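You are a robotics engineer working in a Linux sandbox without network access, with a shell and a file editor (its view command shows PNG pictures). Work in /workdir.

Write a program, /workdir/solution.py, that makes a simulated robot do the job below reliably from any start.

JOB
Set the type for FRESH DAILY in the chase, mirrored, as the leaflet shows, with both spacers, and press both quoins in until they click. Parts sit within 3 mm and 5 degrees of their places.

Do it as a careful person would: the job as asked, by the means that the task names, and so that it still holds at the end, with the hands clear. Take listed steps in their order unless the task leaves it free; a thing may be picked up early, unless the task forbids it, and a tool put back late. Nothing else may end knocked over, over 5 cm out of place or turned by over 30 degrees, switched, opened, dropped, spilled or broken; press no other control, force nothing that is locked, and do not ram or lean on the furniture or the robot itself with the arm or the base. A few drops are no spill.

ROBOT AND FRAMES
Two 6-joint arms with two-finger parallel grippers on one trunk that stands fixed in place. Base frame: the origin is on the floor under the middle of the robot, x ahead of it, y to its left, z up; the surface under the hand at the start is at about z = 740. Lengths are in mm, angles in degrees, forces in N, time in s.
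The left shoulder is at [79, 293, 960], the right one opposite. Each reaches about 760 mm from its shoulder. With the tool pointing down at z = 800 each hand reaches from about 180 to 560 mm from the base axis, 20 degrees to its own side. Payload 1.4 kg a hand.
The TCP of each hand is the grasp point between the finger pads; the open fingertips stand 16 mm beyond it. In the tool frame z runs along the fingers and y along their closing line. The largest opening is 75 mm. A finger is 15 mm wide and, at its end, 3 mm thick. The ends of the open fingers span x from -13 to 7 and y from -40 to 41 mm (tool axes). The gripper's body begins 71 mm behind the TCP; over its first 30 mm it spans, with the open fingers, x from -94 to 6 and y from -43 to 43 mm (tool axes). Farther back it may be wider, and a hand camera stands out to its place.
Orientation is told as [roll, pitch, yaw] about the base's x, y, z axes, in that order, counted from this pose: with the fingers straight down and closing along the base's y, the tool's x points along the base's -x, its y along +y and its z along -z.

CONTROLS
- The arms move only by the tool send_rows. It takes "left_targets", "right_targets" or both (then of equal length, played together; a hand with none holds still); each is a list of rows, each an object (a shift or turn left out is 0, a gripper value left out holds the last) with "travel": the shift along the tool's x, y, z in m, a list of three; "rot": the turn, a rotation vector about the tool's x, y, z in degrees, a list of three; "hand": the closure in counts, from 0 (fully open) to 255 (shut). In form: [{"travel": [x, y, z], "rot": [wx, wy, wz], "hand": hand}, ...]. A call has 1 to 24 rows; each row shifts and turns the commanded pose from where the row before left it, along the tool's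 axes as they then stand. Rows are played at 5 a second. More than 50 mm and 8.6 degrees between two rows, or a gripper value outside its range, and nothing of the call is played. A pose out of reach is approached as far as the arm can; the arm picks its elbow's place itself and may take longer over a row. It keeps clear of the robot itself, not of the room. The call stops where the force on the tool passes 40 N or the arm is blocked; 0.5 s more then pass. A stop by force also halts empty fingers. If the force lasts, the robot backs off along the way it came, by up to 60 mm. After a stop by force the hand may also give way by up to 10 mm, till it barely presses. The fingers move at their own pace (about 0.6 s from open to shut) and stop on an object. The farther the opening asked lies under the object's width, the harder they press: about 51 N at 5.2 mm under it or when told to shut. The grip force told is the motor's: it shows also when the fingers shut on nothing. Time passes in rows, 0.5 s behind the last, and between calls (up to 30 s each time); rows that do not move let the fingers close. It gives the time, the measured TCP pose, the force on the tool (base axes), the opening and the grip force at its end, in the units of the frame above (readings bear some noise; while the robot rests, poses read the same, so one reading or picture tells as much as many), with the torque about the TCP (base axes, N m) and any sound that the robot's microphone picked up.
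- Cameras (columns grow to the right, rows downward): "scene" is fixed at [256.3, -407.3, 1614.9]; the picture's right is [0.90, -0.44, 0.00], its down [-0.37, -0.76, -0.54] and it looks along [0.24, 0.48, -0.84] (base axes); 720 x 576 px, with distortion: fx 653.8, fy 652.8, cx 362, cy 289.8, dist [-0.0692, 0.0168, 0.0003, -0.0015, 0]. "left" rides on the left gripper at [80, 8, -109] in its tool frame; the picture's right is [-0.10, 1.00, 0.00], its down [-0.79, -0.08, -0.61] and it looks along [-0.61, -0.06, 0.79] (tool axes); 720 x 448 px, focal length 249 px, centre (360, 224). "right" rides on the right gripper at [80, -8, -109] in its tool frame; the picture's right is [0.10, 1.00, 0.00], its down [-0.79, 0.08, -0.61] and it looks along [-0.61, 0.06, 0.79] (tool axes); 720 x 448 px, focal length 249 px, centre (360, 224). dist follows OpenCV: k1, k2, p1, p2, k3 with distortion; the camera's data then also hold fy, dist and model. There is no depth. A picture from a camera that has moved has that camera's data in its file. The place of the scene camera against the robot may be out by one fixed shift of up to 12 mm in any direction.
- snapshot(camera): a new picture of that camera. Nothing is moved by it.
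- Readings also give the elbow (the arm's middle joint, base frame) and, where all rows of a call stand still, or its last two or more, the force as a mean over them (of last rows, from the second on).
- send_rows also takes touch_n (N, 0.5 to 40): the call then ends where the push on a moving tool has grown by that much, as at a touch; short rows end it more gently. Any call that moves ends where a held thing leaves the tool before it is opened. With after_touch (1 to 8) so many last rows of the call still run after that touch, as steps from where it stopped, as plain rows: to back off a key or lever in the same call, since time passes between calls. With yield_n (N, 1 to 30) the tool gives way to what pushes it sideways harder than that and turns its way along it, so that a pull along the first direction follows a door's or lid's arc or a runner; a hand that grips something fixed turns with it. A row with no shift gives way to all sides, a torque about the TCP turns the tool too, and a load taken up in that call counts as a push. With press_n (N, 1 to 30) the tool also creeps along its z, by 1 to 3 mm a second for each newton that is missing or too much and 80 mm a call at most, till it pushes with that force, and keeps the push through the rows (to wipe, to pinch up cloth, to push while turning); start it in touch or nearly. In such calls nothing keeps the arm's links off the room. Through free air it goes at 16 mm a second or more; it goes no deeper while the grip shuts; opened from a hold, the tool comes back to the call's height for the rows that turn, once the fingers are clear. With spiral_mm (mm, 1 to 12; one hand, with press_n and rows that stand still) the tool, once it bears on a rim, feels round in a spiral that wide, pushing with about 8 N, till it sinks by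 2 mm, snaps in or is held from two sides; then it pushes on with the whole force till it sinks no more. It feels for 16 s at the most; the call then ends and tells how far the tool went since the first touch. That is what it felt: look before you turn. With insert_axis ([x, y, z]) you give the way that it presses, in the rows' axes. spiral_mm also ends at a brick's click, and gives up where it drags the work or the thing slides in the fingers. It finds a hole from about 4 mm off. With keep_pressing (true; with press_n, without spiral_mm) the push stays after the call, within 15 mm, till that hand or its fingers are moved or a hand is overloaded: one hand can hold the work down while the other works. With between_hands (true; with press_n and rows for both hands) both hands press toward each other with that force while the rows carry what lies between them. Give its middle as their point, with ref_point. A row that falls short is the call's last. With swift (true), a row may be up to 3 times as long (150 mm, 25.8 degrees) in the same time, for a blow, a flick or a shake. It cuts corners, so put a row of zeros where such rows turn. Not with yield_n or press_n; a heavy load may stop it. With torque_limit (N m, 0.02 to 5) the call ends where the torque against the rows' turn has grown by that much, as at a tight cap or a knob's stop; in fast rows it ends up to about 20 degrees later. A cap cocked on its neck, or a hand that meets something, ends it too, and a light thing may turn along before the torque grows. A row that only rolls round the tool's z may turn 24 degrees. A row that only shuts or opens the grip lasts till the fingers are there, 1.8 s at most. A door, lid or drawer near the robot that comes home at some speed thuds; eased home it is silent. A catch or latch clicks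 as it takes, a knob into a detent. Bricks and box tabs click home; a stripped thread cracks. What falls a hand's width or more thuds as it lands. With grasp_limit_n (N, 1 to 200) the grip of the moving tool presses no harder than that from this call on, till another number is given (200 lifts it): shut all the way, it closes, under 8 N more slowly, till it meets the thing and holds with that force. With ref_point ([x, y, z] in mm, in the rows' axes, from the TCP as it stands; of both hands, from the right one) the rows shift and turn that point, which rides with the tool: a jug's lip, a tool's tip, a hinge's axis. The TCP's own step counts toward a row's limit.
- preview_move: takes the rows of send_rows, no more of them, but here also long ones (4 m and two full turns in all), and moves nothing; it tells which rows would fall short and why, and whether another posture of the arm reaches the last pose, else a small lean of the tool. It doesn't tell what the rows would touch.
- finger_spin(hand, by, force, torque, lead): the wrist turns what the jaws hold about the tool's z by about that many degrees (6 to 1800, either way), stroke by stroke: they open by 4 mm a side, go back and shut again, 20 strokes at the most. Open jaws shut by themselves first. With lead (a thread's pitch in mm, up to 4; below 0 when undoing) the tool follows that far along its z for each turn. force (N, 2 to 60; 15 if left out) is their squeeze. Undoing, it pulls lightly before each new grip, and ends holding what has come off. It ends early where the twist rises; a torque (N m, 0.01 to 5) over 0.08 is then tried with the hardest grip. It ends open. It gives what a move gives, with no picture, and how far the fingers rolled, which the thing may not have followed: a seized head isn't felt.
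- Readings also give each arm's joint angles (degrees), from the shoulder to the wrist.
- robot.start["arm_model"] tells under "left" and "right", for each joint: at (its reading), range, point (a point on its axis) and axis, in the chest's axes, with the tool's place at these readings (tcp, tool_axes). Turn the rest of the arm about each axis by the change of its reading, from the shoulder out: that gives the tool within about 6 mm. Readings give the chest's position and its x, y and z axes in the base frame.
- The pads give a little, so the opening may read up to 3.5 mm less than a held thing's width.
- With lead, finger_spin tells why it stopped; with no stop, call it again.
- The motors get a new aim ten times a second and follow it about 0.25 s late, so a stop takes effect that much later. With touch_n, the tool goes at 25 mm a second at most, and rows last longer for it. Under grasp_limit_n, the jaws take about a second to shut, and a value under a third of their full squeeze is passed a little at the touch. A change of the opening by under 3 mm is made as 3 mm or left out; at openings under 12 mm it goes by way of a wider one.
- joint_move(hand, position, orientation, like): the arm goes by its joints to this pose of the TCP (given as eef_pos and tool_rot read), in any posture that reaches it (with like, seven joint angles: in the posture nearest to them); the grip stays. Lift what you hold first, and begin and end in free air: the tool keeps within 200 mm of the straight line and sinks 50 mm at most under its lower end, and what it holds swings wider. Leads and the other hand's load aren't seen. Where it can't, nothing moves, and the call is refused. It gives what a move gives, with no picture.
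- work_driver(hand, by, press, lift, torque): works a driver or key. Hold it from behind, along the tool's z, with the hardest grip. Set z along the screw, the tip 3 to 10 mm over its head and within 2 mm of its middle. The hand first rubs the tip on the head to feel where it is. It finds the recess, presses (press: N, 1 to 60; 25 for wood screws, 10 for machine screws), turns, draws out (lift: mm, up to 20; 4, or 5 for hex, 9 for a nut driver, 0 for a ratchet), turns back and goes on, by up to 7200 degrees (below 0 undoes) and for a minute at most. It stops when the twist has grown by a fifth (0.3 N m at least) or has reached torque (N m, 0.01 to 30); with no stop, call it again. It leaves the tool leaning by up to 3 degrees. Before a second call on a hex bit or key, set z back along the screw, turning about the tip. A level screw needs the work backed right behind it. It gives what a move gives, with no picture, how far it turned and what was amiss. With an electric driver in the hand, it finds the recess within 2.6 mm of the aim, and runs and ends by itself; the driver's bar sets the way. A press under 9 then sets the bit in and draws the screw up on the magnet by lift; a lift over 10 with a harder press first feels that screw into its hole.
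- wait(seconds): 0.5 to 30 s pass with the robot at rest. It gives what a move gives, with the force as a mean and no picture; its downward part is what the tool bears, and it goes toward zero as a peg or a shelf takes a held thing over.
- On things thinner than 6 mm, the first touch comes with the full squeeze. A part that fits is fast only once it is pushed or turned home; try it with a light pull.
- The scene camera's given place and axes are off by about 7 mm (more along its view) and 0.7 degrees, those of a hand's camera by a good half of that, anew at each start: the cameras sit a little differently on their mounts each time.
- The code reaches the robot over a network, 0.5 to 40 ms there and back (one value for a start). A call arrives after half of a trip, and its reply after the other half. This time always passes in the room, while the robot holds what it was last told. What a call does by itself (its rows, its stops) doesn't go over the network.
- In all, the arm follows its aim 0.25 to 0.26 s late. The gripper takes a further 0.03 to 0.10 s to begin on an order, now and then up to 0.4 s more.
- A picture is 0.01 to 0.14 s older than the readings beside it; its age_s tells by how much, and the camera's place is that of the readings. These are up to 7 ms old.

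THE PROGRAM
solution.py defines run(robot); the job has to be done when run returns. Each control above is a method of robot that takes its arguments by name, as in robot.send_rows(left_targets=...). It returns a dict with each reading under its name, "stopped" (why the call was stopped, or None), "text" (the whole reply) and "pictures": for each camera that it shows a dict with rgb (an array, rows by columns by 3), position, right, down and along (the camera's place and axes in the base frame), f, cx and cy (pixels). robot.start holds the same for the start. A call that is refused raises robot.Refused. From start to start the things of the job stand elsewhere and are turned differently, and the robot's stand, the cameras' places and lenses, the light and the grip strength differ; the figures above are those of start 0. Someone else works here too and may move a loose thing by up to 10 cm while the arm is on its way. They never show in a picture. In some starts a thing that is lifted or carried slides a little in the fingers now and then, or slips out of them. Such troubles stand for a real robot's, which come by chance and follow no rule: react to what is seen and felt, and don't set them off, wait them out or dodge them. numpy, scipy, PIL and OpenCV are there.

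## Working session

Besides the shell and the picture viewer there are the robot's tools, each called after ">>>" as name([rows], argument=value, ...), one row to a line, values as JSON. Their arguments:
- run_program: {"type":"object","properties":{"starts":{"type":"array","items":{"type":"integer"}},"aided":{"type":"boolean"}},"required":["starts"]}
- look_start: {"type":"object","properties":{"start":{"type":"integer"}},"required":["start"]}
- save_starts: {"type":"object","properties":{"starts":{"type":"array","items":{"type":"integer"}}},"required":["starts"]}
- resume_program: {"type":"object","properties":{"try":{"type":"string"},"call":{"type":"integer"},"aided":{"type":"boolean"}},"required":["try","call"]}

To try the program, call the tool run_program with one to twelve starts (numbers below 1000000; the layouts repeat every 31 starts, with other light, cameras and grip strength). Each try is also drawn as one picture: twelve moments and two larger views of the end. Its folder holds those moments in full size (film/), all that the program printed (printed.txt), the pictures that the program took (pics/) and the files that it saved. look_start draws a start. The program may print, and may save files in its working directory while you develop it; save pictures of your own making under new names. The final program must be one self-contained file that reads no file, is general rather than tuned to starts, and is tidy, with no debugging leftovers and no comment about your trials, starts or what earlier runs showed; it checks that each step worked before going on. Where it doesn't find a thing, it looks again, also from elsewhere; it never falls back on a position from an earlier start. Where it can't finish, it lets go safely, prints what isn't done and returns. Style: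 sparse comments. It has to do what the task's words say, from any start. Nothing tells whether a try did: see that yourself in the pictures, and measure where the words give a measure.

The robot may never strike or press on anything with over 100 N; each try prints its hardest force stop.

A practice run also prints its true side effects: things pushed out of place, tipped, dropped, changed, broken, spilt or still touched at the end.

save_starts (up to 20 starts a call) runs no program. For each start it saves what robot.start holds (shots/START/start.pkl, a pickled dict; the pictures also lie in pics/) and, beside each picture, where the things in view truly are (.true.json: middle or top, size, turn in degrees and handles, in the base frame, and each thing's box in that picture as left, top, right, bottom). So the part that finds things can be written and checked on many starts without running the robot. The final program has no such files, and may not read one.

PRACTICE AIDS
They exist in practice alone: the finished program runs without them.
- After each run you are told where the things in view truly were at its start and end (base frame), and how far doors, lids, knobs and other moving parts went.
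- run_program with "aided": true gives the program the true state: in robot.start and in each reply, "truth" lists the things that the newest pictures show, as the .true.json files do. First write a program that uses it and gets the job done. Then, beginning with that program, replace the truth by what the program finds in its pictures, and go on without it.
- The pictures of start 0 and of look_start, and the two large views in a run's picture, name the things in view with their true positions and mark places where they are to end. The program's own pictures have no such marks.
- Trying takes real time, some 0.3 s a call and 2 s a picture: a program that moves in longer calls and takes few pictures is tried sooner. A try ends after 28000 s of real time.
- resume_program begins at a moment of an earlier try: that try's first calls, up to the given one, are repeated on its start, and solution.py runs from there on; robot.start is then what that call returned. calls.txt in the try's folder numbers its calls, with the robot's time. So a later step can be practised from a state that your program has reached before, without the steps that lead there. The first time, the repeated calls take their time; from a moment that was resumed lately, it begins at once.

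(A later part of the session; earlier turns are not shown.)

```bash
cd /workdir && cat src/80_job.py
```

```text
# ---------------------------------------------------------------- the job

ROW_X, QUOIN_X = 27.65, 23.2
SHORT_SPACER_Y, LONG_SPACER_Y, QUOIN_Y = -53.4, 19.75, -69.9


class Slot:
    """A place in the chase, and the way that its part is closed up after setting."""

    def __init__(self, kind, x, y, snug):
        self.kind, self.snug = kind, np.array([*snug, 0.0])
        self.pose = shift(x, y, BED + SHAPES[kind].half[2])
        self.pokes = self.presses = 0


def layout():
    """The slots in the leaflet's order."""
    slots = [Slot("short spacer", 0, SHORT_SPACER_Y, (0, -2)), Slot("long spacer", 0, LONG_SPACER_Y, (0, 0))]
    for word, x in (("FRESH", ROW_X), ("DAILY", -ROW_X)):
        widths = np.array([TYPE_CASE[letter][0] for letter in word])
        start = SHORT_SPACER_Y + SHAPES["short spacer"].half[1]
        gap = (CHASE_IN[1] - start - widths.sum()) / (len(word) + 1)
        for letter, y in zip(word, start + np.cumsum(widths + gap) - widths / 2):
            slots.append(Slot(letter, x, y, (0, 0) if letter == word[-1] else (0, -3)))
    return slots + [Slot("quoin", x, QUOIN_Y, (0, 0)) for x in (QUOIN_X, -QUOIN_X)]


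FLOOR = TABLE + BED
CRUISE, HOVER = 62.0, 45.0
SHOULDER = np.eye(6)[1]
MOST_STEPS, MOST_MISHAPS_IN_A_ROW = 120, 8
# Rounds of looking over the table: the hand's height, then x, y (to the arm's own side) and tilt at each stop.
SURVEYS = [(940, [(290, 250, -5), (440, 250, 15), (440, 30, 15), (290, 50, -5)]),
           (890, [(280, 400, -15), (430, 380, 10), (510, 200, 20), (470, 0, 20), (380, 150, 0), (280, 0, -25), (280, 200, -25)])]


def weights(tolerances, axes=np.eye(3)):
    return np.kron(np.eye(2), axes.T) / np.array(tolerances, float)[:, None]


class Ledge:
    """The top of a wall or a part that another part has to get past on its way down."""

    def __init__(self, thing, planes):
        top = planes[planes[:, 2].argmax()]
        self.thing, self.sides = thing, planes[abs(planes[:, 2]) < 0.5]
        middle = np.linalg.lstsq(planes[:, :3], -planes[:, 3], rcond=None)[0]
        self.top = middle[2] - top @ np.r_[middle, 1]

    def beside(self, points):
        return (points @ self.sides[:, :3].T + self.sides[:, 3]).max(-1)

    def margin(self, points, way):
        return self.beside(points + np.maximum(points[..., 2:] - self.top, 0) * way).min(-1)


def best_entry(points, way, ledges, wanted):
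    """The level shift with which the points best clear the ledges going that way, and their margins then."""
    best = np.zeros(3)
    for pitch in (0.6, 0.08):
        offsets = best + pitch * PATCH[14:-14, 14:-14].reshape(-1, 3)
        margins = np.array([ledge.margin(points + offsets[:, None], way) for ledge in ledges])
        index = np.argmin((np.maximum(np.reshape(wanted, (-1, 1)) - margins, 0) ** 2).sum(0) + 0.01 * norm(offsets) ** 2)
        best = offsets[index]
    return best, margins[:, index]


class Doubt:
    """How a held part may truly sit against what the camera makes of it, narrowed down each time it meets a ledge."""

    def __init__(self, ray):
        draws = np.random.default_rng(0).normal(size=(3000, 7)) * np.linspace(0, 1.6, 3000)[:, None]
        draws[:, 0] *= 1.4
        self.steps = draws[:, 1:] * (0.3, 0.3, 0.3, 0.5, 0.5, 0.3) + np.outer(draws[:, 0], np.r_[1.5 * ray, 0, 0, 0])
        self.costs = norm(draws) ** 2

    def pose(self, part):
        return moved(part.pose, self.steps[self.costs.argmin()])

    def level(self, part):
        return sole(Thing(part.kind, self.pose(part)))[:, 2].max()

    def blocked(self, part, ledges):
        points = sole(part)
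        points = points + self.steps[:, None, :3] + np.cross(np.radians(self.steps[:, None, 3:]), points - part.place)
        beside = np.array([ledge.beside(points) for ledge in ledges])
        above = np.array([points[..., 2] - ledge.top for ledge in ledges])
        apart = np.hypot(np.maximum(beside + 0.15, 0) / 0.15, above / 0.4).min((0, 2))
        sunk = np.maximum(-np.maximum(beside, above), 0).max((0, 2)) / 0.4
        self.costs = self.costs + np.minimum(apart ** 2 + sunk ** 2, 16)


class Compositor:
    def __init__(self, robot):
        self.arms = [Arm(robot, name) for name in SIDE]
        self.scene = Scene()
        self.slots = layout()
        self.at_work = set(self.arms)
        self.surveys, self.locked = 0, []

    @property
    def clicks(self):
        return sum(arm.clicks for arm in self.arms)

    def raised(self, arm, pose):
        points = hand_points(round(arm.opening), 0)
        if arm.held:
            points = np.vstack([points, carry(arm.grip, CORNERS * arm.held.shape.half)])
        pose = shift(z=max(0, TABLE + CRUISE - carry(pose, points)[:, 2].min())) @ pose
        return shift(x=min(0, clearance(carry(pose, points), self.scene.walls) - 20) + max(0, 20 - plate_gap(pose))) @ pose

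    def travel(self, arm, pose):
        """Go up, across over the top of the parts, and down."""
        path = arm.line(arm.pose, self.raised(arm, arm.pose), 18)
        arm.residue = np.eye(4)
        start, end = arm.pose_at(path[-1]), self.raised(arm, pose)
        a, b = path[-1], arm.joints(end)[0]
        count = 2 + int(max(norm(between(start, end)[:3]) / 38, norm(b - a) / 9))
        for t in np.linspace(0, 1, count + 1)[1:]:
            passing = arm.pose_at(a + t * (b - a))
            passing[2, 3] = start[2, 3] + t * (end[2, 3] - start[2, 3])
            path.append(arm.joints(self.raised(arm, passing))[0])
        arm.follow(path + arm.line(end, pose, 12))

    def park(self, arm):
        self.travel(arm, shift(300, 420 * arm.side, 970) @ turn("z", 25 * arm.side) @ DOWN)
        self.at_work.discard(arm)

    def engage(self, arm):
        for other in self.at_work - {arm}:
            self.park(other)
        self.at_work.add(arm)
        arm.anchor()

    def survey(self):
        height, stops = SURVEYS[self.surveys % len(SURVEYS)]
        views = []
        self.surveys += 1
        for arm in self.arms[::-1]:
            self.engage(arm)
            for x, y, tilt in stops:
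                self.travel(arm, self.raised(arm, shift(x, y * arm.side + 30, height) @ turn("y", -tilt) @ DOWN))
                views.append(self.scene.look(arm, 44))
        if self.scene.chase:
            self.scene.note_leaflet()
        return views

    def look_at(self, spot, views=()):
        arm, pose = outlook(self.scene, sorted(self.arms, key=lambda arm: arm not in self.at_work), spot, views)
        self.engage(arm)
        self.travel(arm, pose)
        return self.scene.look(arm)

    def seek(self, kind, last_seen=None):
        """Look for a part round where it was last seen, or else all over the table."""
        scene, before, views = self.scene, list(self.scene.loose), []
        while len(views) < 3:
            views += self.survey() if last_seen is None else [self.look_at(last_seen.place, views)]
            if any(t.kind == kind and t.score > 0.7 and t not in before for t in scene.loose):
                return
        known = scene.forme + [t for t in scene.loose if t.score > 0.7 or t in before]
        empty = [slot for slot in self.slots if slot.kind == kind and not self.part_in(slot)]
        seeds = [self.home(slot) for slot in empty] + ([last_seen.pose] if last_seen else [])
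        part = find_fallen(kind, views, known, scene.relief(known), seeds)
        if part:
            scene.loose = [t for t in scene.loose if t in known or norm(t.place - part.place) > 30]
            part.slot = next((s for s in empty if np.less(mismatch(part, self.home(s)), (4, 5)).all()), None)
            if part.slot:
                part.pose = settled(part, FLOOR)
            (scene.placed if part.slot else scene.loose).append(part)

    def watch(self, arm):
        view = self.scene.track(arm)
        if arm.held:
            self.check_grip(arm, view)
        return view

    def check_grip(self, arm, view):
        """Measure how the part sits between the fingers."""
        part, fits = arm.held, []
        if arm.opening < 6:
            raise Mishap(f"{part.kind} slipped out of the fingers")
        for play, reaches in ((0.6, (3, 2, 1.5)), (6, (14, 9, 6, 4, 2.5, 1.5))):
            part.pose = arm.pose @ arm.grip
            part.info = stiffness([play, 0.2, play, 0.3, 2 * play, 0.3], arm.pose[:3, :3], (arm.pose @ TIP)[:3, 3] - part.place)
            adjust([view], [part], self.scene.things, reaches)
            fits.append((part.support - 0.1 * len(fits), part.pose))
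            if part.support > 0.6:
                break
        support, pose = max(fits, key=lambda fit: fit[0])
        if support > 0.3:
            arm.grip = inv(arm.pose) @ pose
        part.pose = arm.pose @ arm.grip

    def steer(self, arm, target, scale, tries):
        """Bring the held part, or else the fingertips, to the target by sight; tells the miss in tolerances."""
        for left in range(tries, -1, -1):
            pivot = arm.held.pose if arm.held else arm.pose @ TIP
            error = between(pivot, target)
            miss = abs(scale @ error).max()
            if miss < 1 + 0.08 * (tries - left) or not left:
                return miss
            if norm(error[:3]) > 8 or norm(error[3:]) > 5:
                arm.go(target @ inv(pivot) @ arm.pose, 6)
            else:
                arm.trim(pivot, target, scale)
            self.watch(arm)

    def take(self, part, transfer):
        """Grip the part; tells whether it still lay as planned."""
        arm, planned = transfer.arm, part.pose
        self.engage(arm)
        self.travel(arm, shift(z=HOVER) @ part.pose @ transfer.grasp)
        self.scene.look(arm)
        if part not in self.scene.loose or max(mismatch(part, planned)) > 6:
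            return False
        arm.set_opening(transfer.width + transfer.spare)
        target = part.pose @ transfer.grasp @ TIP
        axes = turn("z", heading(target[:3, 1]) - 90)[:3, :3]
        self.steer(arm, shift(z=18) @ target, weights([3, transfer.spare / 6.4, 4, 1.5, 2, 2], axes), 4)
        if part.seen > 20 and part.support < 0.2:
            raise Mishap(f"{part.kind} is no longer where it was")
        if self.steer(arm, target, weights([1.3, 1.6, 1.1, 1.5, 2.2, 2.5], axes), 8) > 2.5:
            raise Mishap(f"the fingers did not get round {part.kind}")
        grip = inv(arm.pose) @ part.pose
        arm.set_opening(0)
        if not -6 < arm.opening - transfer.width < 1.5 + 3 * (not transfer.final):
            arm.set_opening(max(arm.opening + 8, transfer.width + transfer.spare))
            raise Mishap(f"{part.kind} was not gripped by its faces")
        squared = Rotation.align_vectors([(0, 1, 0)], [(grip @ transfer.grasp)[:3, 1]])[0].as_matrix()
        arm.held, arm.grip = part, frame(squared @ grip[:3, :3], grip[:3, 3])
        arm.grip[1, 3] = inv(transfer.grasp)[1, 3]
        self.scene.loose.remove(part)
        return True

    def release(self, arm, spare):
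        arm.set_opening(arm.opening + 1.2 + spare)
        arm.held = None

    def bring(self, transfer, height):
        arm = transfer.arm
        self.travel(arm, shift(z=height) @ transfer.put @ inv(arm.grip))
        self.check_grip(arm, self.scene.look(arm))

    def put_down(self, transfer):
        arm, part = transfer.arm, transfer.arm.held
        if rest_of(part.pose) is not rest_of(transfer.put):
            part.boss, part.clarity = min(part.boss, 0.3), 0.0
        self.bring(transfer, HOVER)
        self.steer(arm, shift(z=7) @ transfer.put, weights([4, 4, 4, 3, 3, 5]), 3)
        self.steer(arm, transfer.put, weights([5, 5, 1.5, 3, 3, 6]), 4)
        self.release(arm, PICK_SPARE)
        part.pose = settled(part, TABLE)
        self.scene.loose.append(part)
        self.withdraw(arm)

    def ledges(self, points):
        ledges = [Ledge(thing, planes) for thing in self.scene.forme for planes in thing.solids()]
        return [ledge for ledge in ledges if ledge.margin(points, -UP) < 6]

    def lower_in(self, arm, target):
        """Get the held part's bottom below the rim, the last stretch by the shoulder alone, whose arc is sure."""
        part = arm.held

        def at(level):
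            return shift(z=level - Thing(part.kind, target).bottom) @ target

        def entry(level, way, ledges, wanted):
            offset, margins = best_entry(sole(Thing(part.kind, at(level))), way, ledges, wanted)
            return shift(*offset) @ at(level), margins

        ledges = self.ledges(sole(Thing(part.kind, target)))
        tall = np.array([ledge.top > FLOOR + 18 for ledge in ledges])
        if tall.any():
            self.steer(arm, entry(FLOOR + 34, -UP, ledges, np.where(tall, 4.5, -2))[0], weights([3, 2, 3.5, 1.3, 1.3, 1.3]), 5)
        self.steer(arm, entry(FLOOR + 18, -UP, ledges, np.where(tall, 3, -1))[0], weights([3, 2.5, 3.5, 1.2, 1.2, 1.2]), 5)
        doubt = Doubt(unit(part.place - (arm.pose @ arm.mount)[:3, 3]))
        leeway, angle = 0.3, np.degrees(0.45 / part.shape.half.max())
        for _ in range(40):
            pose = doubt.pose(part)
            points = sole(Thing(part.kind, pose))
            slope = arm.slopes(pose)[:3, 1]
            way, level = slope / -slope[2], points[:, 2].max()
            aim, best = entry(min(level - 0.5, FLOOR + 18), way, ledges, np.where(tall, 1.0, 1.4))
            clear = [ledge.top > level + 1.5 or ledge.margin(points, way) > min(most, 1) - leeway for ledge, most in zip(ledges, best)]
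            error = between(pose, aim)
            if all(clear) and norm(error[:2]) < 3 + leeway and norm(error[3:]) < 3.5:
                leeway = 0.3
                sank = self.plunge(arm, max(level - (TABLE + RIM - 4), 5) / -slope[2])
                if sank and doubt.level(part) < TABLE + RIM - 2:
                    seat = shift(*part.place - doubt.pose(part)[:3, 3]) @ at(min(Thing(part.kind, target).bottom + 2, FLOOR + 6))
                    self.steer(arm, seat, weights([1.1, 1.1, 1.8, 3, 3, 1.6 * angle]), 6)
                    if sole(part)[:, 2].max() < Thing(part.kind, seat).bottom + 4.5:
                        return seat
                    sank = False
                if not sank:
                    doubt.blocked(part, ledges)
                    self.lift_off(arm)
            elif abs(arm.urge).max() > 0.9:
                self.lift_off(arm)
            else:
                leeway += 0.07
                scale = weights([0.45, 0.45, 3, 2.5 * angle, 2.5 * angle, angle])
                scale[:2, 2] = way[:2] / 0.45
                arm.trim(pose, aim, scale)
                self.watch(arm)
        raise Mishap(f"{part.kind} would not go in")

    def plunge(self, arm, angle):
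        """Lower the held part by the shoulder; tells whether all of it went down."""
        level = sole(arm.held)[:, 2].max()
        for change in (max(angle, 0.7), 0.8):
            arm.jog(change * SHOULDER)
            self.watch(arm)
            if sole(arm.held)[:, 2].max() < level - 1:
                return True
        return False

    def lift_off(self, arm):
        start = arm.q[1]
        for _ in range(5):
            if arm.q[1] > start - 0.35:
                arm.jog(-0.3 * SHOULDER)
        arm.urge = np.zeros(6)
        self.watch(arm)

    def set_in(self, transfer, slot):
        arm, part = transfer.arm, transfer.arm.held
        self.bring(transfer, HOVER)
        seat = self.lower_in(arm, transfer.put)
        if slot.snug.any():
            snug = seat[:3, 3] - part.place + self.scene.chase.pose[:3, :3] @ slot.snug
            arm.trim(part.pose, shift(*snug[:2]) @ part.pose, weights([1, 1, 2, 9, 9, 40 / part.shape.half.max()]))
            self.watch(arm)
        if part.kind == "quoin":
            clicks = sum(t.kind == "quoin" for t in self.scene.placed) + 1
            if self.clicks < clicks and norm(between(part.pose, seat)[:2]) > 2.2:
                raise Mishap("the quoin did not get to its place")
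            self.press_home(arm, part, clicks)
        self.release(arm, put_spare(part))
        part.pose, part.slot, slot.presses = settled(part, FLOOR), slot, 0
        self.scene.placed.append(part)
        self.withdraw(arm)

    def press_home(self, arm, quoin, clicks):
        """Press harder and harder until so many clicks have been heard."""
        for force in (16, 23, 29, 34):
            if self.clicks < clicks:
                arm.push(-force * UP)
        if self.clicks >= clicks:
            self.locked.append(quoin)

    def poke(self, spot, ways):
        """Bring the shut fingertips of the better placed hand to a spot in the chase."""
        arm, tip = pointing(self.scene, self.arms, spot, ways)
        self.engage(arm)
        self.travel(arm, shift(z=HOVER) @ tip @ inv(TIP))
        arm.set_opening(0)
        self.scene.look(arm)
        self.steer(arm, shift(z=16) @ tip, weights([2, 2, 4, 3, 3, 3]), 4)
        self.steer(arm, tip, weights([1.8, 1.8, 1.8, 4, 4, 4]), 6)
        return arm

    def withdraw(self, arm):
        arm.go(shift(z=HOVER) @ arm.pose, 8)
        arm.set_opening(75)
        view = self.scene.look(arm)
        if norm(arm.pose[:2, 3] - self.scene.chase.place[:2]) < 110:
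            self.scene.measure_forme(view)

    def home(self, slot):
        return self.scene.chase.pose @ slot.pose

    def part_in(self, slot):
        return next((part for part in self.scene.placed if part.slot is slot), None)

    def tightest(self, slot):
        """The least room that the parts round an empty slot leave, and the ledge that leaves it."""
        points = sole(Thing(slot.kind, self.home(slot)))
        ledges = self.ledges(points)
        margins = best_entry(points, -UP, ledges, 1.4)[1] + [99 * (ledge.thing is self.scene.chase) for ledge in ledges]
        return margins.min(), ledges[margins.argmin()]

    def make_room(self, slot):
        """Push back the neighbour that narrows the slot."""
        middle, sides = self.home(slot)[:, 3], self.tightest(slot)[1].sides
        face = sides[np.argmax(sides @ middle)]
        spot = middle[:3] - (face @ middle - 9) * face[:3]
        slot.pokes += 1
        arm = self.poke(np.r_[spot[:2], FLOOR + 5], [-5 * face[:3]])
        for _ in range(2):
            arm.push(-2.5 * face[:3])
        self.watch(arm)
        arm.go(shift(*3 * face[:3]) @ arm.pose)
        self.withdraw(arm)

    def press_again(self, quoins):
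        """Press a quoin that may be loose with the fingertips; one that is off its place or will not click is set afresh."""
        if self.clicks < len(self.locked):
            self.locked = []
        offs = {quoin: max(mismatch(quoin, self.home(quoin.slot))) for quoin in quoins if quoin not in self.locked}
        quoin = max(offs, key=lambda quoin: offs[quoin] - 2 * quoin.slot.presses)
        if offs[quoin] > 2.5 or quoin.slot.presses:
            self.unseat(quoin)
        else:
            quoin.slot.presses += 1
            arm = self.poke(quoin.place + 15 * UP, [])
            self.press_home(arm, quoin, self.clicks + 1)
            self.withdraw(arm)

    def unseat(self, part):
        if part in self.scene.placed:
            self.scene.placed.remove(part)
            self.scene.loose.append(part)

    def advance(self, part, slot, aside):
        """Make the next transfer on the part's way to the slot, or lay it aside."""
        planner = Planner(self.scene, self.arms, part, self.home(slot))
        route = planner.aside() if aside else planner.route() or planner.aside()
        if not route:
            raise Mishap(f"there is no way to move {part.kind}")
        try:
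            if planner.holder or self.take(part, route[0]):
                if route[0].final:
                    self.set_in(route[0], slot)
                else:
                    self.put_down(route[0])
        except Mishap:
            part.failures.append(route[0])
            raise

    def step(self):
        """Do what is needed next; tells whether the job is done."""
        scene = self.scene
        held = next((arm.held for arm in self.arms if arm.held), None)
        slot = next((s for s in self.slots if not self.part_in(s)), None)
        quoins = [t for t in scene.placed if t.kind == "quoin"]
        if not scene.chase:
            self.survey()
        elif held:
            cramped = self.tightest(slot)[0] < 0 and slot.pokes < 2 + len(held.failures)
            self.advance(held, slot, held.kind != slot.kind or cramped or len(held.failures) % 2 == 0)
        elif scene.lost:
            lost = scene.lost.pop()
            if sum(t.kind == lost.kind for t in scene.things) < sum(s.kind == lost.kind for s in self.slots):
                self.seek(lost.kind, lost)
        elif self.clicks < len(quoins):
            self.press_again(quoins)
        elif not slot:
            scene.measure_forme(self.look_at(scene.chase.place))
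            return all(map(self.part_in, self.slots))
        else:
            self.fill(slot)
        return False

    def fill(self, slot):
        stray = next(filter(self.scene.on_chase, self.scene.loose), None)
        part = max((t for t in self.scene.loose if t.kind == slot.kind), key=lambda t: t.score + t.pose[2, 2], default=None)
        room, ledge = self.tightest(slot)
        if stray:
            self.advance(stray, slot, stray.kind != slot.kind or room < 0)
        elif not part:
            self.seek(slot.kind)
        elif room < 0.45 and slot.pokes < 2 + len(part.failures) + 2 * (room < 0):
            self.make_room(slot)
        elif room < -1:
            self.unseat(ledge.thing)
            slot.pokes = 0
        else:
            self.advance(part, slot, False)

    def recover(self):
        for arm in self.at_work:
            if arm.held:
                arm.set_opening(0)
            if arm.held and arm.opening < 6:
                arm.held.pose = arm.pose @ arm.grip
                self.scene.lost.append(arm.held)
                arm.held = None
            arm.go(self.raised(arm, arm.pose), 12)
            if not arm.held:
                arm.set_opening(75)
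            view = self.scene.look(arm)
            if self.scene.chase and norm(arm.pose[:2, 3] - self.scene.chase.place[:2]) < 110:
                self.scene.measure_forme(view)

    def work(self):
        mishaps = 0
        for _ in range(MOST_STEPS):
            try:
                if mishaps:
                    self.recover()
                if mishaps > MOST_MISHAPS_IN_A_ROW or self.step():
                    break
                mishaps = 0
            except Mishap as mishap:
                print(f"Trying again: {mishap}")
                mishaps += 1
        self.finish()

    def finish(self):
        for arm in list(self.at_work):
            try:
                if arm.held:
                    self.advance(arm.held, self.slots[0], True)
                self.park(arm)
            except Mishap as mishap:
                print(f"The {arm.name} hand is not clear: {mishap}")
        for slot in self.slots:
            part = self.part_in(slot)
            if not part:
                print(f"Not done: {slot.kind} is not set")
            elif slot.needs_click:
                print("Not done: a quoin has not clicked")
            elif np.greater(mismatch(part, self.home(slot)), (3, 5)).any():
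                print(f"Not done: {slot.kind} is off its place")


def run(robot):
    Compositor(robot).work()
```

```bash
cd /workdir && cat src/50_arm.py src/60_scene.py
```

```text
# ---------------------------------------------------------------- arms

class Mishap(Exception):
    """A step went wrong in a way that calls for a fresh look."""


# By joint, in degrees: the lead that overcomes friction, its growth with reach, and what a kick needs on top.
FRICTION = np.array([0.46, 0.95, 1.1, 1.25, 1.15, 0.95])
FRICTION_BY_REACH = np.array([-0.29, 1.18, 0, 0, 0, 0])
KICK = np.array([0.55, 0.8, 0.2, 0.25, 0.35, 0.3])
KICK_GAIN = np.array([0.45, 0.52, 0.45, 0.35, 0.37, 0.39])
LEAST_SCATTER = np.array([0.15, 0.1, 0.25, 0.08, 0.05, 0.05])
MOST_SCATTER = np.array([0.22, 0.28, 0.35, 0.22, 0.12, 0.15])
JOINT_STIFFNESS = np.array([80, 80, 80, 10, 10, 10]) * 1000 * np.radians(1) ** 2  # N mm a square degree
JOINT_SETS = np.array(list(itertools.product((0, 1), repeat=6)))[1:]
ROW_SHIFT, ROW_TURN, ROWS = 48.0, 8.4, 24


class Arm:
    """One soft arm: offsets its joints' friction and learns from pictures where its hand truly is."""

    def __init__(self, robot, name):
        self.robot, self.name, self.side = robot, name, SIDE[name]
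        self.neutral, self.friction, self.urge = np.array([0, -0.1, -0.15, 0, -0.1, 0]), FRICTION.copy(), np.zeros(6)
        self.errors, self.doubt = np.zeros(9), np.diag([2.0] * 6 + [8.0] * 3) ** 2
        self.residue = np.eye(4)
        self.held = self.grip = None
        self.clicks = 0
        self.read(robot.start)
        picture = robot.start["pictures"][name]
        self.balance = colour_balance(picture["rgb"])
        view, hand = View(picture), Thing("hand", self.pose, hand_shape(self.opening))
        view.info = stiffness([2.2, 2.2, 5, 0.22, 0.22, 0.22], view.pose[:3, :3])
        adjust([view], [hand], reaches=(14, 10, 6, 4, 2.5, 1.5))
        self.mount = inv(hand.pose) @ view.pose
        self.anchor()

    def read(self, reply):
        self.reply = reply
        self.q = np.delete(reply[self.name + "_joint angles"], 2)
        self.opening = reply[self.name + "_grip_width"]
        self.listen(reply)

    def listen(self, reply):
        """Count the quoins that are heard to click home, less those that are heard to spring out."""
        sounds = " ".join(re.findall("heard:(.*)", reply["text"]))
        self.clicks += len(re.findall("snap|click", sounds)) - sounds.count("pop")

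    def pose_at(self, q):
        return shift(*self.errors[6:]) @ forward(self.side, q + self.errors[:6]) @ self.residue

    @property
    def pose(self):
        return self.pose_at(self.q)

    def joints(self, pose):
        q, slack = inverse(self.side, shift(*-self.errors[6:]) @ pose @ inv(self.residue))
        return q - self.errors[:6], slack

    def strain(self, poses):
        """A cost for poses near the limits of the arm, infinite beyond them."""
        q, slack = self.joints(poses)
        room = np.minimum(q - JOINT_RANGE[0], JOINT_RANGE[1] - q).min(-1)
        possible = (slack > 5) & (room > 5) & (self.side * poses[:, 1, 3] > -230)
        gap, near = np.full(len(poses), 99.0), possible & (poses[:, 0, 3] < 360)
        gap[near] = plate_gap(forward(self.side, q[near]))
        cost = 6 * ramp(slack, 45, 5) ** 2 + 3 * ramp(room, 20, 5) + 6 * ramp(gap, 30, 8) ** 2
        return np.where(possible & (gap > 8), cost + abs(q[:, 5]) / 150 + abs(q[:, 4] - 90) / 60, np.inf)

    def slopes(self, pivot):
        q = self.q + self.errors[:6]
        return jacobian(self.side, q, self.residue @ inv(self.pose) @ pivot)

    def picture(self):
        reply = self.robot.snapshot(camera=self.name)
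        self.listen(reply)
        view = View(reply["pictures"][self.name], self.balance)
        view.pose = self.pose @ self.mount
        view.riders = [Thing("hand", self.pose, hand_shape(self.opening))]
        if self.held:
            self.held.pose = self.pose @ self.grip
            view.riders.append(self.held)
        return view

    def locate(self, view, learn=False):
        """Take the hand's true pose from a view that has been fitted to the scene."""
        true = view.pose @ inv(self.mount)
        self.residue = np.eye(4)
        if learn:
            H = np.c_[self.slopes(self.pose), np.eye(6, 3)]
            gain = self.doubt @ H.T @ inv(H @ self.doubt @ H.T + np.diag([4, 4, 2, 1, 1, 1]) ** 2)
            self.errors = self.errors + gain @ between(self.pose, true)
            self.doubt += np.diag([0.1] * 6 + [0.5] * 3) ** 2 - gain @ H @ self.doubt
        self.residue = inv(self.pose) @ true

    def play(self, commands, **row):
        rows = []
        for command in commands:
            a, b = forward(self.side, self.command), forward(self.side, command)
            step = between(a, b)
            count = 1 + int(max(norm(step[:3]) / ROW_SHIFT, norm(step[3:]) / ROW_TURN))
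            for i in range(count):
                axes = blend(a, b, i / count)[:3, :3] / count
                rows.append(dict(row, travel=(step[:3] @ axes / 1000).tolist(), rot=(step[3:] @ axes).tolist()))
            self.command = command
        for i in range(0, len(rows), ROWS):
            self.read(self.robot.send_rows(**{self.name + "_targets": rows[i:i + ROWS]}))
            reason = self.reply["stopped"] or "out of reach" in self.reply["text"] and "a pose was out of reach"
            if reason:
                self.anchor()
                raise Mishap(reason)

    def anchor(self):
        """Set the commanded pose afresh, as rows only tell changes of it."""
        self.command = self.q + self.neutral
        pose = forward(self.side, self.command) @ DOWN
        angles = Rotation.from_matrix(pose[:3, :3]).as_euler("xyz", degrees=True)
        try:
            self.read(self.robot.joint_move(hand=self.name, position=pose[:3, 3].tolist(), orientation=angles.tolist()))
        except self.robot.Refused:
            self.command = self.q

    def lead(self, way):
        return self.neutral + np.sign(way) * (self.friction + FRICTION_BY_REACH * np.sin(np.radians(self.q[1])))

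    def learn(self, way, shortfall):
        shortfall = np.clip(shortfall, -0.8, 0.8) * (way != 0)
        self.neutral = np.clip(self.neutral + 0.2 * shortfall, -0.9, 0.9)
        self.friction = np.clip(self.friction + 0.06 * np.sign(way) * shortfall, 0.6 * FRICTION, 1.4 * FRICTION)

    def follow(self, path, learn=True):
        """Go through these joint angles, each joint's command leading it by its friction."""
        at, way, commands = self.q, np.zeros(6), []
        for q in np.clip(path, JOINT_RANGE[0] + 2, JOINT_RANGE[1] - 2):
            moves = abs(q - at) > 0.2
            way, at = np.where(moves, q - at, way), np.where(moves, q, at)
            commands.append(q + self.lead(way))
        self.urge = np.zeros(6)
        self.play([self.q + 0.7 * (commands[0] - path[0]), *commands, commands[-1]])
        self.learn(way * learn, path[-1] - self.q)

    def line(self, a, b, pace=35.0):
        step = between(a, b)
        count = 1 + int(max(norm(step[:3]) / pace, norm(step[3:]) / 7))
        return [self.joints(blend(a, b, (i + 1) / count))[0] for i in range(count)]

    def go(self, pose, pace=15.0):
        self.follow(self.line(self.pose, pose, pace))

    def jog(self, change):
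        """Turn joints by a little; one that is to turn less than it would slip gets a short kick."""
        start, way, small = self.q, np.sign(change), abs(change) < 0.5
        urge = np.maximum(way * self.urge, 0)
        rest = start + change + self.lead(way * ~small) + 0.6 * way * urge * ~small
        kick = start + self.lead(way) + way * (KICK + urge) + change / KICK_GAIN
        self.play([start + self.neutral, np.where(small, kick, rest), rest])
        stuck = way * (self.q - start) < 0.35 * abs(change)
        self.urge = way * np.where(stuck, np.minimum(urge + np.minimum(abs(change) + 0.1, 0.4), 2), 0.4 * urge)

    def push(self, force):
        """Push with the fingertips, then ease off."""
        give = force @ self.slopes(self.pose @ TIP)[:3] / JOINT_STIFFNESS
        start = self.q + self.lead(give * (abs(give) > 0.2))
        self.play([start + share * give for share in (*np.linspace(0, 1, 3 + int(norm(force) / 3)), 1)])
        self.play([self.q + self.neutral])

    def trim(self, pivot, target, weights):
        """Bring a frame that rides with the hand nearer to the target, by the joints that do it most surely."""
        slopes = (weights @ self.slopes(pivot)) * JOINT_SETS[:, None]
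        error = weights @ between(pivot, target)
        normal = np.swapaxes(slopes, 1, 2) @ slopes
        changes = np.linalg.solve(normal + 0.05 * np.eye(6), (error @ slopes)[..., None])
        scatter = np.minimum(LEAST_SCATTER + 0.35 * abs(changes[..., 0]), MOST_SCATTER)
        costs = norm((slopes @ changes)[..., 0] - error) ** 2 + (np.einsum("sjj->sj", normal) * scatter ** 2).sum(1)
        self.jog(changes[costs.argmin(), :, 0])

    def set_opening(self, width):
        self.play([self.q + self.neutral])
        self.play([self.command], hand=int(round(255 * np.clip(1 - width / 75, 0, 1))))
# ---------------------------------------------------------------- what is known of the table

LEAFLET_LEAN = 28.0


def mismatch(thing, pose):
    """Distance and angle between a thing and a pose, whichever way round it fits best."""
    steps = np.array([between(thing.pose @ S, pose) for S in thing.shape.symmetries])
    return norm(steps[0, :3]), norm(steps[:, 3:]).min()


def sole(part):
    """Points round the bottom of a part."""
    rest = rest_of(part.pose)
    a, b, c = abs(rest[:3, :3]) @ part.shape.half
    ring = np.array([(a, b, -c), (-a, b, -c), (-a, -b, -c), (a, -b, -c)])
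    return carry(part.pose @ inv(rest), np.linspace(ring, np.roll(ring, 1, 0), 10, endpoint=False).reshape(-1, 3))


def settled(part, floor):
    """The pose in which a part comes to lie flat."""
    R = levelled(part.pose)[:3, :3]
    return frame(R, (*sole(part).mean(0)[:2], floor + abs(R[2]) @ part.shape.half))


def agreement(things):
    return (sum(t.seen * t.support for t in things) + 2) / (sum(t.seen for t in things) + 4)


class Scene:
    def __init__(self):
        self.chase = None
        self.loose, self.placed, self.lost, self.walls = [], [], [], []
        self.bare = np.zeros(CELLS.shape[:2], bool)

    @property
    def forme(self):
        return [self.chase, *self.placed] if self.chase else []

    @property
    def things(self):
        return self.forme + self.loose

    def in_view(self, view, share=0.7):
        return [t for t in self.loose if view.sharpness(t.place) > 0.35 and view.sees(t.corners()).mean() >= share]

    def align(self, view, groups, radius):
        """Roughly lay the groups of things over the picture by moving the view."""
        matches = [(*best_shift(view, group, self.things, radius), 1 + 2 * (self.chase in group)) for group in groups]
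        matches = [match for match in matches if match[2] > 0.15]
        if not matches:
            return
        shifts, points, scores, weights = map(np.array, zip(*matches))
        targets, prior = view.project(points) + shifts, view.pose
        info = stiffness([radius / 4] * 3 + [radius / 16] * 3)
        for scale in np.geomspace(radius, 4, 8):
            miss, *nudged = view.project(points + 0.01 * np.eye(4, 3, -1)[:, None]) - targets
            slope = np.moveaxis(nudged - miss, 0, -1) * -100
            A = np.concatenate([slope, np.radians(np.cross((points - view.place)[:, None], slope))], -1).reshape(-1, 6)
            weight = np.repeat(scores * weights / (1 + (norm(miss) / scale) ** 2) ** 2, 2)
            gradient = A.T @ (weight * miss.ravel()) + info @ between(prior, view.pose)
            view.pose = moved(view.pose, -np.linalg.solve(A.T @ (weight[:, None] * A) + info, gradient))

    def fit(self, view, play):
        """Fit the view, and the loose things within their play; tells how well the picture bears that out."""
        loose = self.in_view(view)
        before = [t.pose for t in loose]
        for thing in loose:
            thing.info = stiffness([play, play, 0.01, 0.01, 0.01, 3])
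        view.info = stiffness([5, 5, 5, 2, 2, 2])
        adjust([view], loose + self.forme, self.loose)
        for thing, pose in zip(loose, before):
            if thing.support < 0.35:
                thing.pose = pose
        return agreement(loose + self.forme)

    def guesses(self, view, radius):
        """Sets the view to one likely pose after another."""
        prior, forme = view.pose, [self.forme] * bool(self.chase)
        loose = [[t] for t in sorted(self.in_view(view), key=lambda t: -view.sharpness(t.place))]
        for groups, rise in ((loose + forme, 0), (forme, 0), (loose[:3], 0), ([], 0), (forme or loose, 7), (forme or loose, -7)):
            view.pose = shift(z=rise) @ prior
            self.align(view, groups, radius)
            yield view.pose

    def register(self, view, radius):
        before, trials = [t.pose for t in self.loose], []
        for _ in self.guesses(view, radius):
            trials.append((self.fit(view, 2), view.pose))
            for thing, pose in zip(self.loose, before):
                thing.pose = pose
            if trials[-1][0] > 0.68:
                break
        view.pose = max(trials, key=lambda trial: trial[0])[1]
        self.fit(view, 2)

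    def look(self, arm, radius=30):
        """Take a picture, find out where the hand is, and bring the list of things up to date."""
        view = arm.picture()
        self.register(view, radius)
        if not any(t.support > 0.4 for t in self.in_view(view) + self.forme):
            view.pose = arm.pose @ arm.mount
            self.merge(view)
            self.fit(view, 30)
        if not self.chase:
            self.note_chase(view)
        self.merge(view)
        self.fit(view, 2)
        arm.locate(view, learn=sum(t.seen * (t.support > 0.4) for t in self.in_view(view) + self.forme) > 100)
        for quoin in (t for t in self.in_view(view, 1) if t.kind == "quoin" and t.support > 0.4):
            quoin.boss += boss_evidence(view, quoin)
            if quoin.boss < 0:
                quoin.pose, quoin.boss = quoin.pose @ shift(z=-BOSS) @ turn("x", 180), -quoin.boss
        near = norm(CELLS - view.place) < 2.6 * (view.place[2] - TABLE)
        self.bare |= near & view.sees(CELLS) & (view.shows(CELLS, BARE) > 0.5)
        return view

    def overlap(self, part):
        """How far a part cuts into the others beyond what measuring explains. The long spacer gives way to all."""
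        others = [t for t in self.forme if t is not part and t.kind != "long spacer"]
        return max(0, -1 - clearance(sole(part) + 5 * UP, others))

    def refit(self, view, part, before):
        """Search round about for a part in the chase that may have been pushed."""
        home, offsets, fits = self.chase.pose @ part.slot.pose, (0, -6, 6, -12, 12), []
        if part.kind == "long spacer":
            guesses = [home @ shift(x) @ turn("z", 0.8 * yaw) for x in offsets for yaw in offsets]
        else:
            guesses = [home @ shift(x, y) for x in offsets[:3] for y in offsets if part.kind != "short spacer"]
        for part.pose, part.info in [(before, None), (home, None), *((pose, LEVEL) for pose in (part.pose, *guesses))]:
            adjust([view], [part], [t for t in self.things if t is not part], (1.5,) if part.info is None else (8, 4, 2.5, 1.5))
            surprise = 0.1 * ramp(max(mismatch(part, before)), 1, 4) + 0.12 * self.overlap(part)
            fits.append((agreement([part]) - surprise, part.pose, part.support, part.seen))
        _, part.pose, part.support, part.seen = max(fits, key=lambda fit: fit[0])

    def measure_forme(self, view):
        """Find where the parts in the chase now lie; one that is not found lying flat counts as lost."""
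        before = {part: part.pose for part in self.placed}
        for part in self.placed:
            part.info = stiffness([1.5, 1.5, 0.02, 0.02, 0.02, 2])
        view.info = stiffness([2, 2, 2, 1, 1, 1])
        adjust([view], self.forme, self.loose)
        for part in sorted(self.placed, key=lambda t: t.kind == "long spacer"):
            if part.seen > 12 and part.support < 0.5 or self.overlap(part):
                self.refit(view, part, before[part])
            hemmed_in = part.kind == "short spacer" and len(self.placed) > 2
            if part.seen > 25 and part.support < 0.3 and not hemmed_in:
                self.placed.remove(part)
                self.lost.append(part)

    def relief(self, things):
        """The height of whatever lies on the table, by the millimetre; very high where there is no table."""
        heights = np.full(int(CELL) * np.array(CELLS.shape[1::-1]), TABLE + 300, np.float32)
        table = CELLS[cv2.morphologyEx(np.uint8(self.bare), cv2.MORPH_OPEN, np.ones((3, 3))) > 0]
        bed = carry(self.chase.pose, CORNERS * (*CHASE_IN, BED))
        for points in [table, self.chase.corners(), bed] + [t.corners() for t in things + self.walls if t is not self.chase]:
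            paint(heights, points[:, :2] - CELLS[0, 0, :2], points[:, 2].max())
        return cv2.erode(heights, np.ones((5, 5)))

    def on_chase(self, thing):
        return (abs(carry(inv(self.chase.pose), sole(thing))[:, :2]) < np.add(CHASE_IN, 8)).all(1).any()

    def note_chase(self, view):
        chase = find_chase(view)
        if chase:
            yaw = (heading(chase.pose[:3, 0]) + 90) % 180 - 90
            place = view.ground(view.project(chase.place), TABLE)
            self.chase = Thing("chase", shift(*place) @ turn("z", yaw))
            self.chase.info = LEVEL
            self.fit(view, 5)

    def merge(self, view):
        """Add the parts that are new or are read better now, and strike out those that have gone."""
        gone = [t for t in self.in_view(view, 1) if t.support < 0.25 and t.seen > 15]
        for new in find_parts(view, self.forme):
            old = min(self.loose, key=lambda t: norm(t.place - new.place), default=None)
            if old and norm(old.place - new.place) < 15:
                same = old.kind == new.kind and (mismatch(old, new.pose)[1] < 15 or old.kind == "quoin"
                                                 and mismatch(old, new.pose @ turn("x", 180))[1] < 15)
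                tipped = not old.flat or old.kind in TYPE_CASE and old.pose[2, 2] < 0.5
                better = new.clarity * new.score ** 3 > old.clarity * old.score ** 3 and not tipped
                if same and better:
                    old.clarity, old.score = new.clarity, new.score
                if old not in gone and (same or not better):
                    continue
                self.loose.remove(old)
            self.loose.append(new)
        self.lost += gone
        self.loose = [t for t in self.loose if t not in gone]

    def track(self, arm):
        """Take a picture after a small move and find out where the hand is."""
        view, trials = arm.picture(), []
        setting = arm.held and norm(self.chase.place - arm.held.place) < 130
        things = self.forme + ([] if setting else self.in_view(view, 0.25))
        for _ in itertools.chain([view.pose], self.guesses(view, 24)):
            view.info = stiffness([2.5, 2.5, 2.5, 0.6, 0.6, 0.6])
            adjust([view], things, self.loose, (7, 4, 2.5, 1.5))
            trials.append((agreement(things), view.pose))
            if trials[-1][0] > 0.6:
                break
        else:
            view.pose = max(trials, key=lambda trial: trial[0])[1]
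            adjust([view], things, self.loose, (2.5, 1.5))
        if agreement(things) > 0.35:
            arm.locate(view)
        elif arm.held and not setting:
            view.pose = arm.pose @ arm.mount
        else:
            raise Mishap("the picture does not show what it should")
        return view

    def note_leaflet(self):
        """Put a leaning wall where the bare table ends behind the chase."""
        bare = cv2.morphologyEx(np.uint8(self.bare), cv2.MORPH_OPEN, np.ones((3, 3))) > 0
        ends = CELLS[len(bare) - 1 - bare[::-1].argmax(0), np.arange(bare.shape[1])][bare.any(0)]
        guesses = self.chase.pose @ shift(np.arange(90, 230, 4)[:, None]) @ turn("z", np.arange(-24, 25, 2))
        local = carry(inv(guesses.reshape(-1, 4, 4)), ends)
        close = ramp(abs(local[..., 0]), 14, 4) * (abs(local[..., 1]) < 300)
        best = close.sum(1).argmax()
        span = local[best, close[best] > 0, 1]
        if len(span) > 8:
            middle, half = span.max() - 215, np.array([40, 245, 170])
            pose = guesses.reshape(-1, 4, 4)[best] @ shift(y=middle) @ turn("y", LEAFLET_LEAN) @ shift(half[0], 0, half[2])
            self.walls = [Thing("leaflet", pose, bar_shape(half, BRIGHT))]

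    def free_spots(self, part, anchors):
        """For each anchor, a place near it with room for the part and the fingers."""
        things = [t for t in self.things if t is not part] + self.walls
        table = self.bare | (clearance(CELLS[:, :, None] + 3 * UP, self.things + [part]) < 20)
        table = cv2.morphologyEx(np.uint8(table), cv2.MORPH_CLOSE, np.ones((3, 3)))
        free = np.pad(table & (clearance(CELLS[:, :, None] + 3 * UP, things) > 3), 1)
        room = cv2.distanceTransform(free, cv2.DIST_L2, 5)[1:-1, 1:-1] * CELL - 5 - norm(part.shape.half[:2])
        merit = np.where(room > 5, 6 * np.minimum(room, 35), -np.inf)
        best = {np.argmax(merit - norm(CELLS[..., :2] - anchor[:2])) for anchor in anchors}
        return [CELLS.reshape(-1, 3)[i] for i in sorted(best) if room.flat[i] > 5]
```

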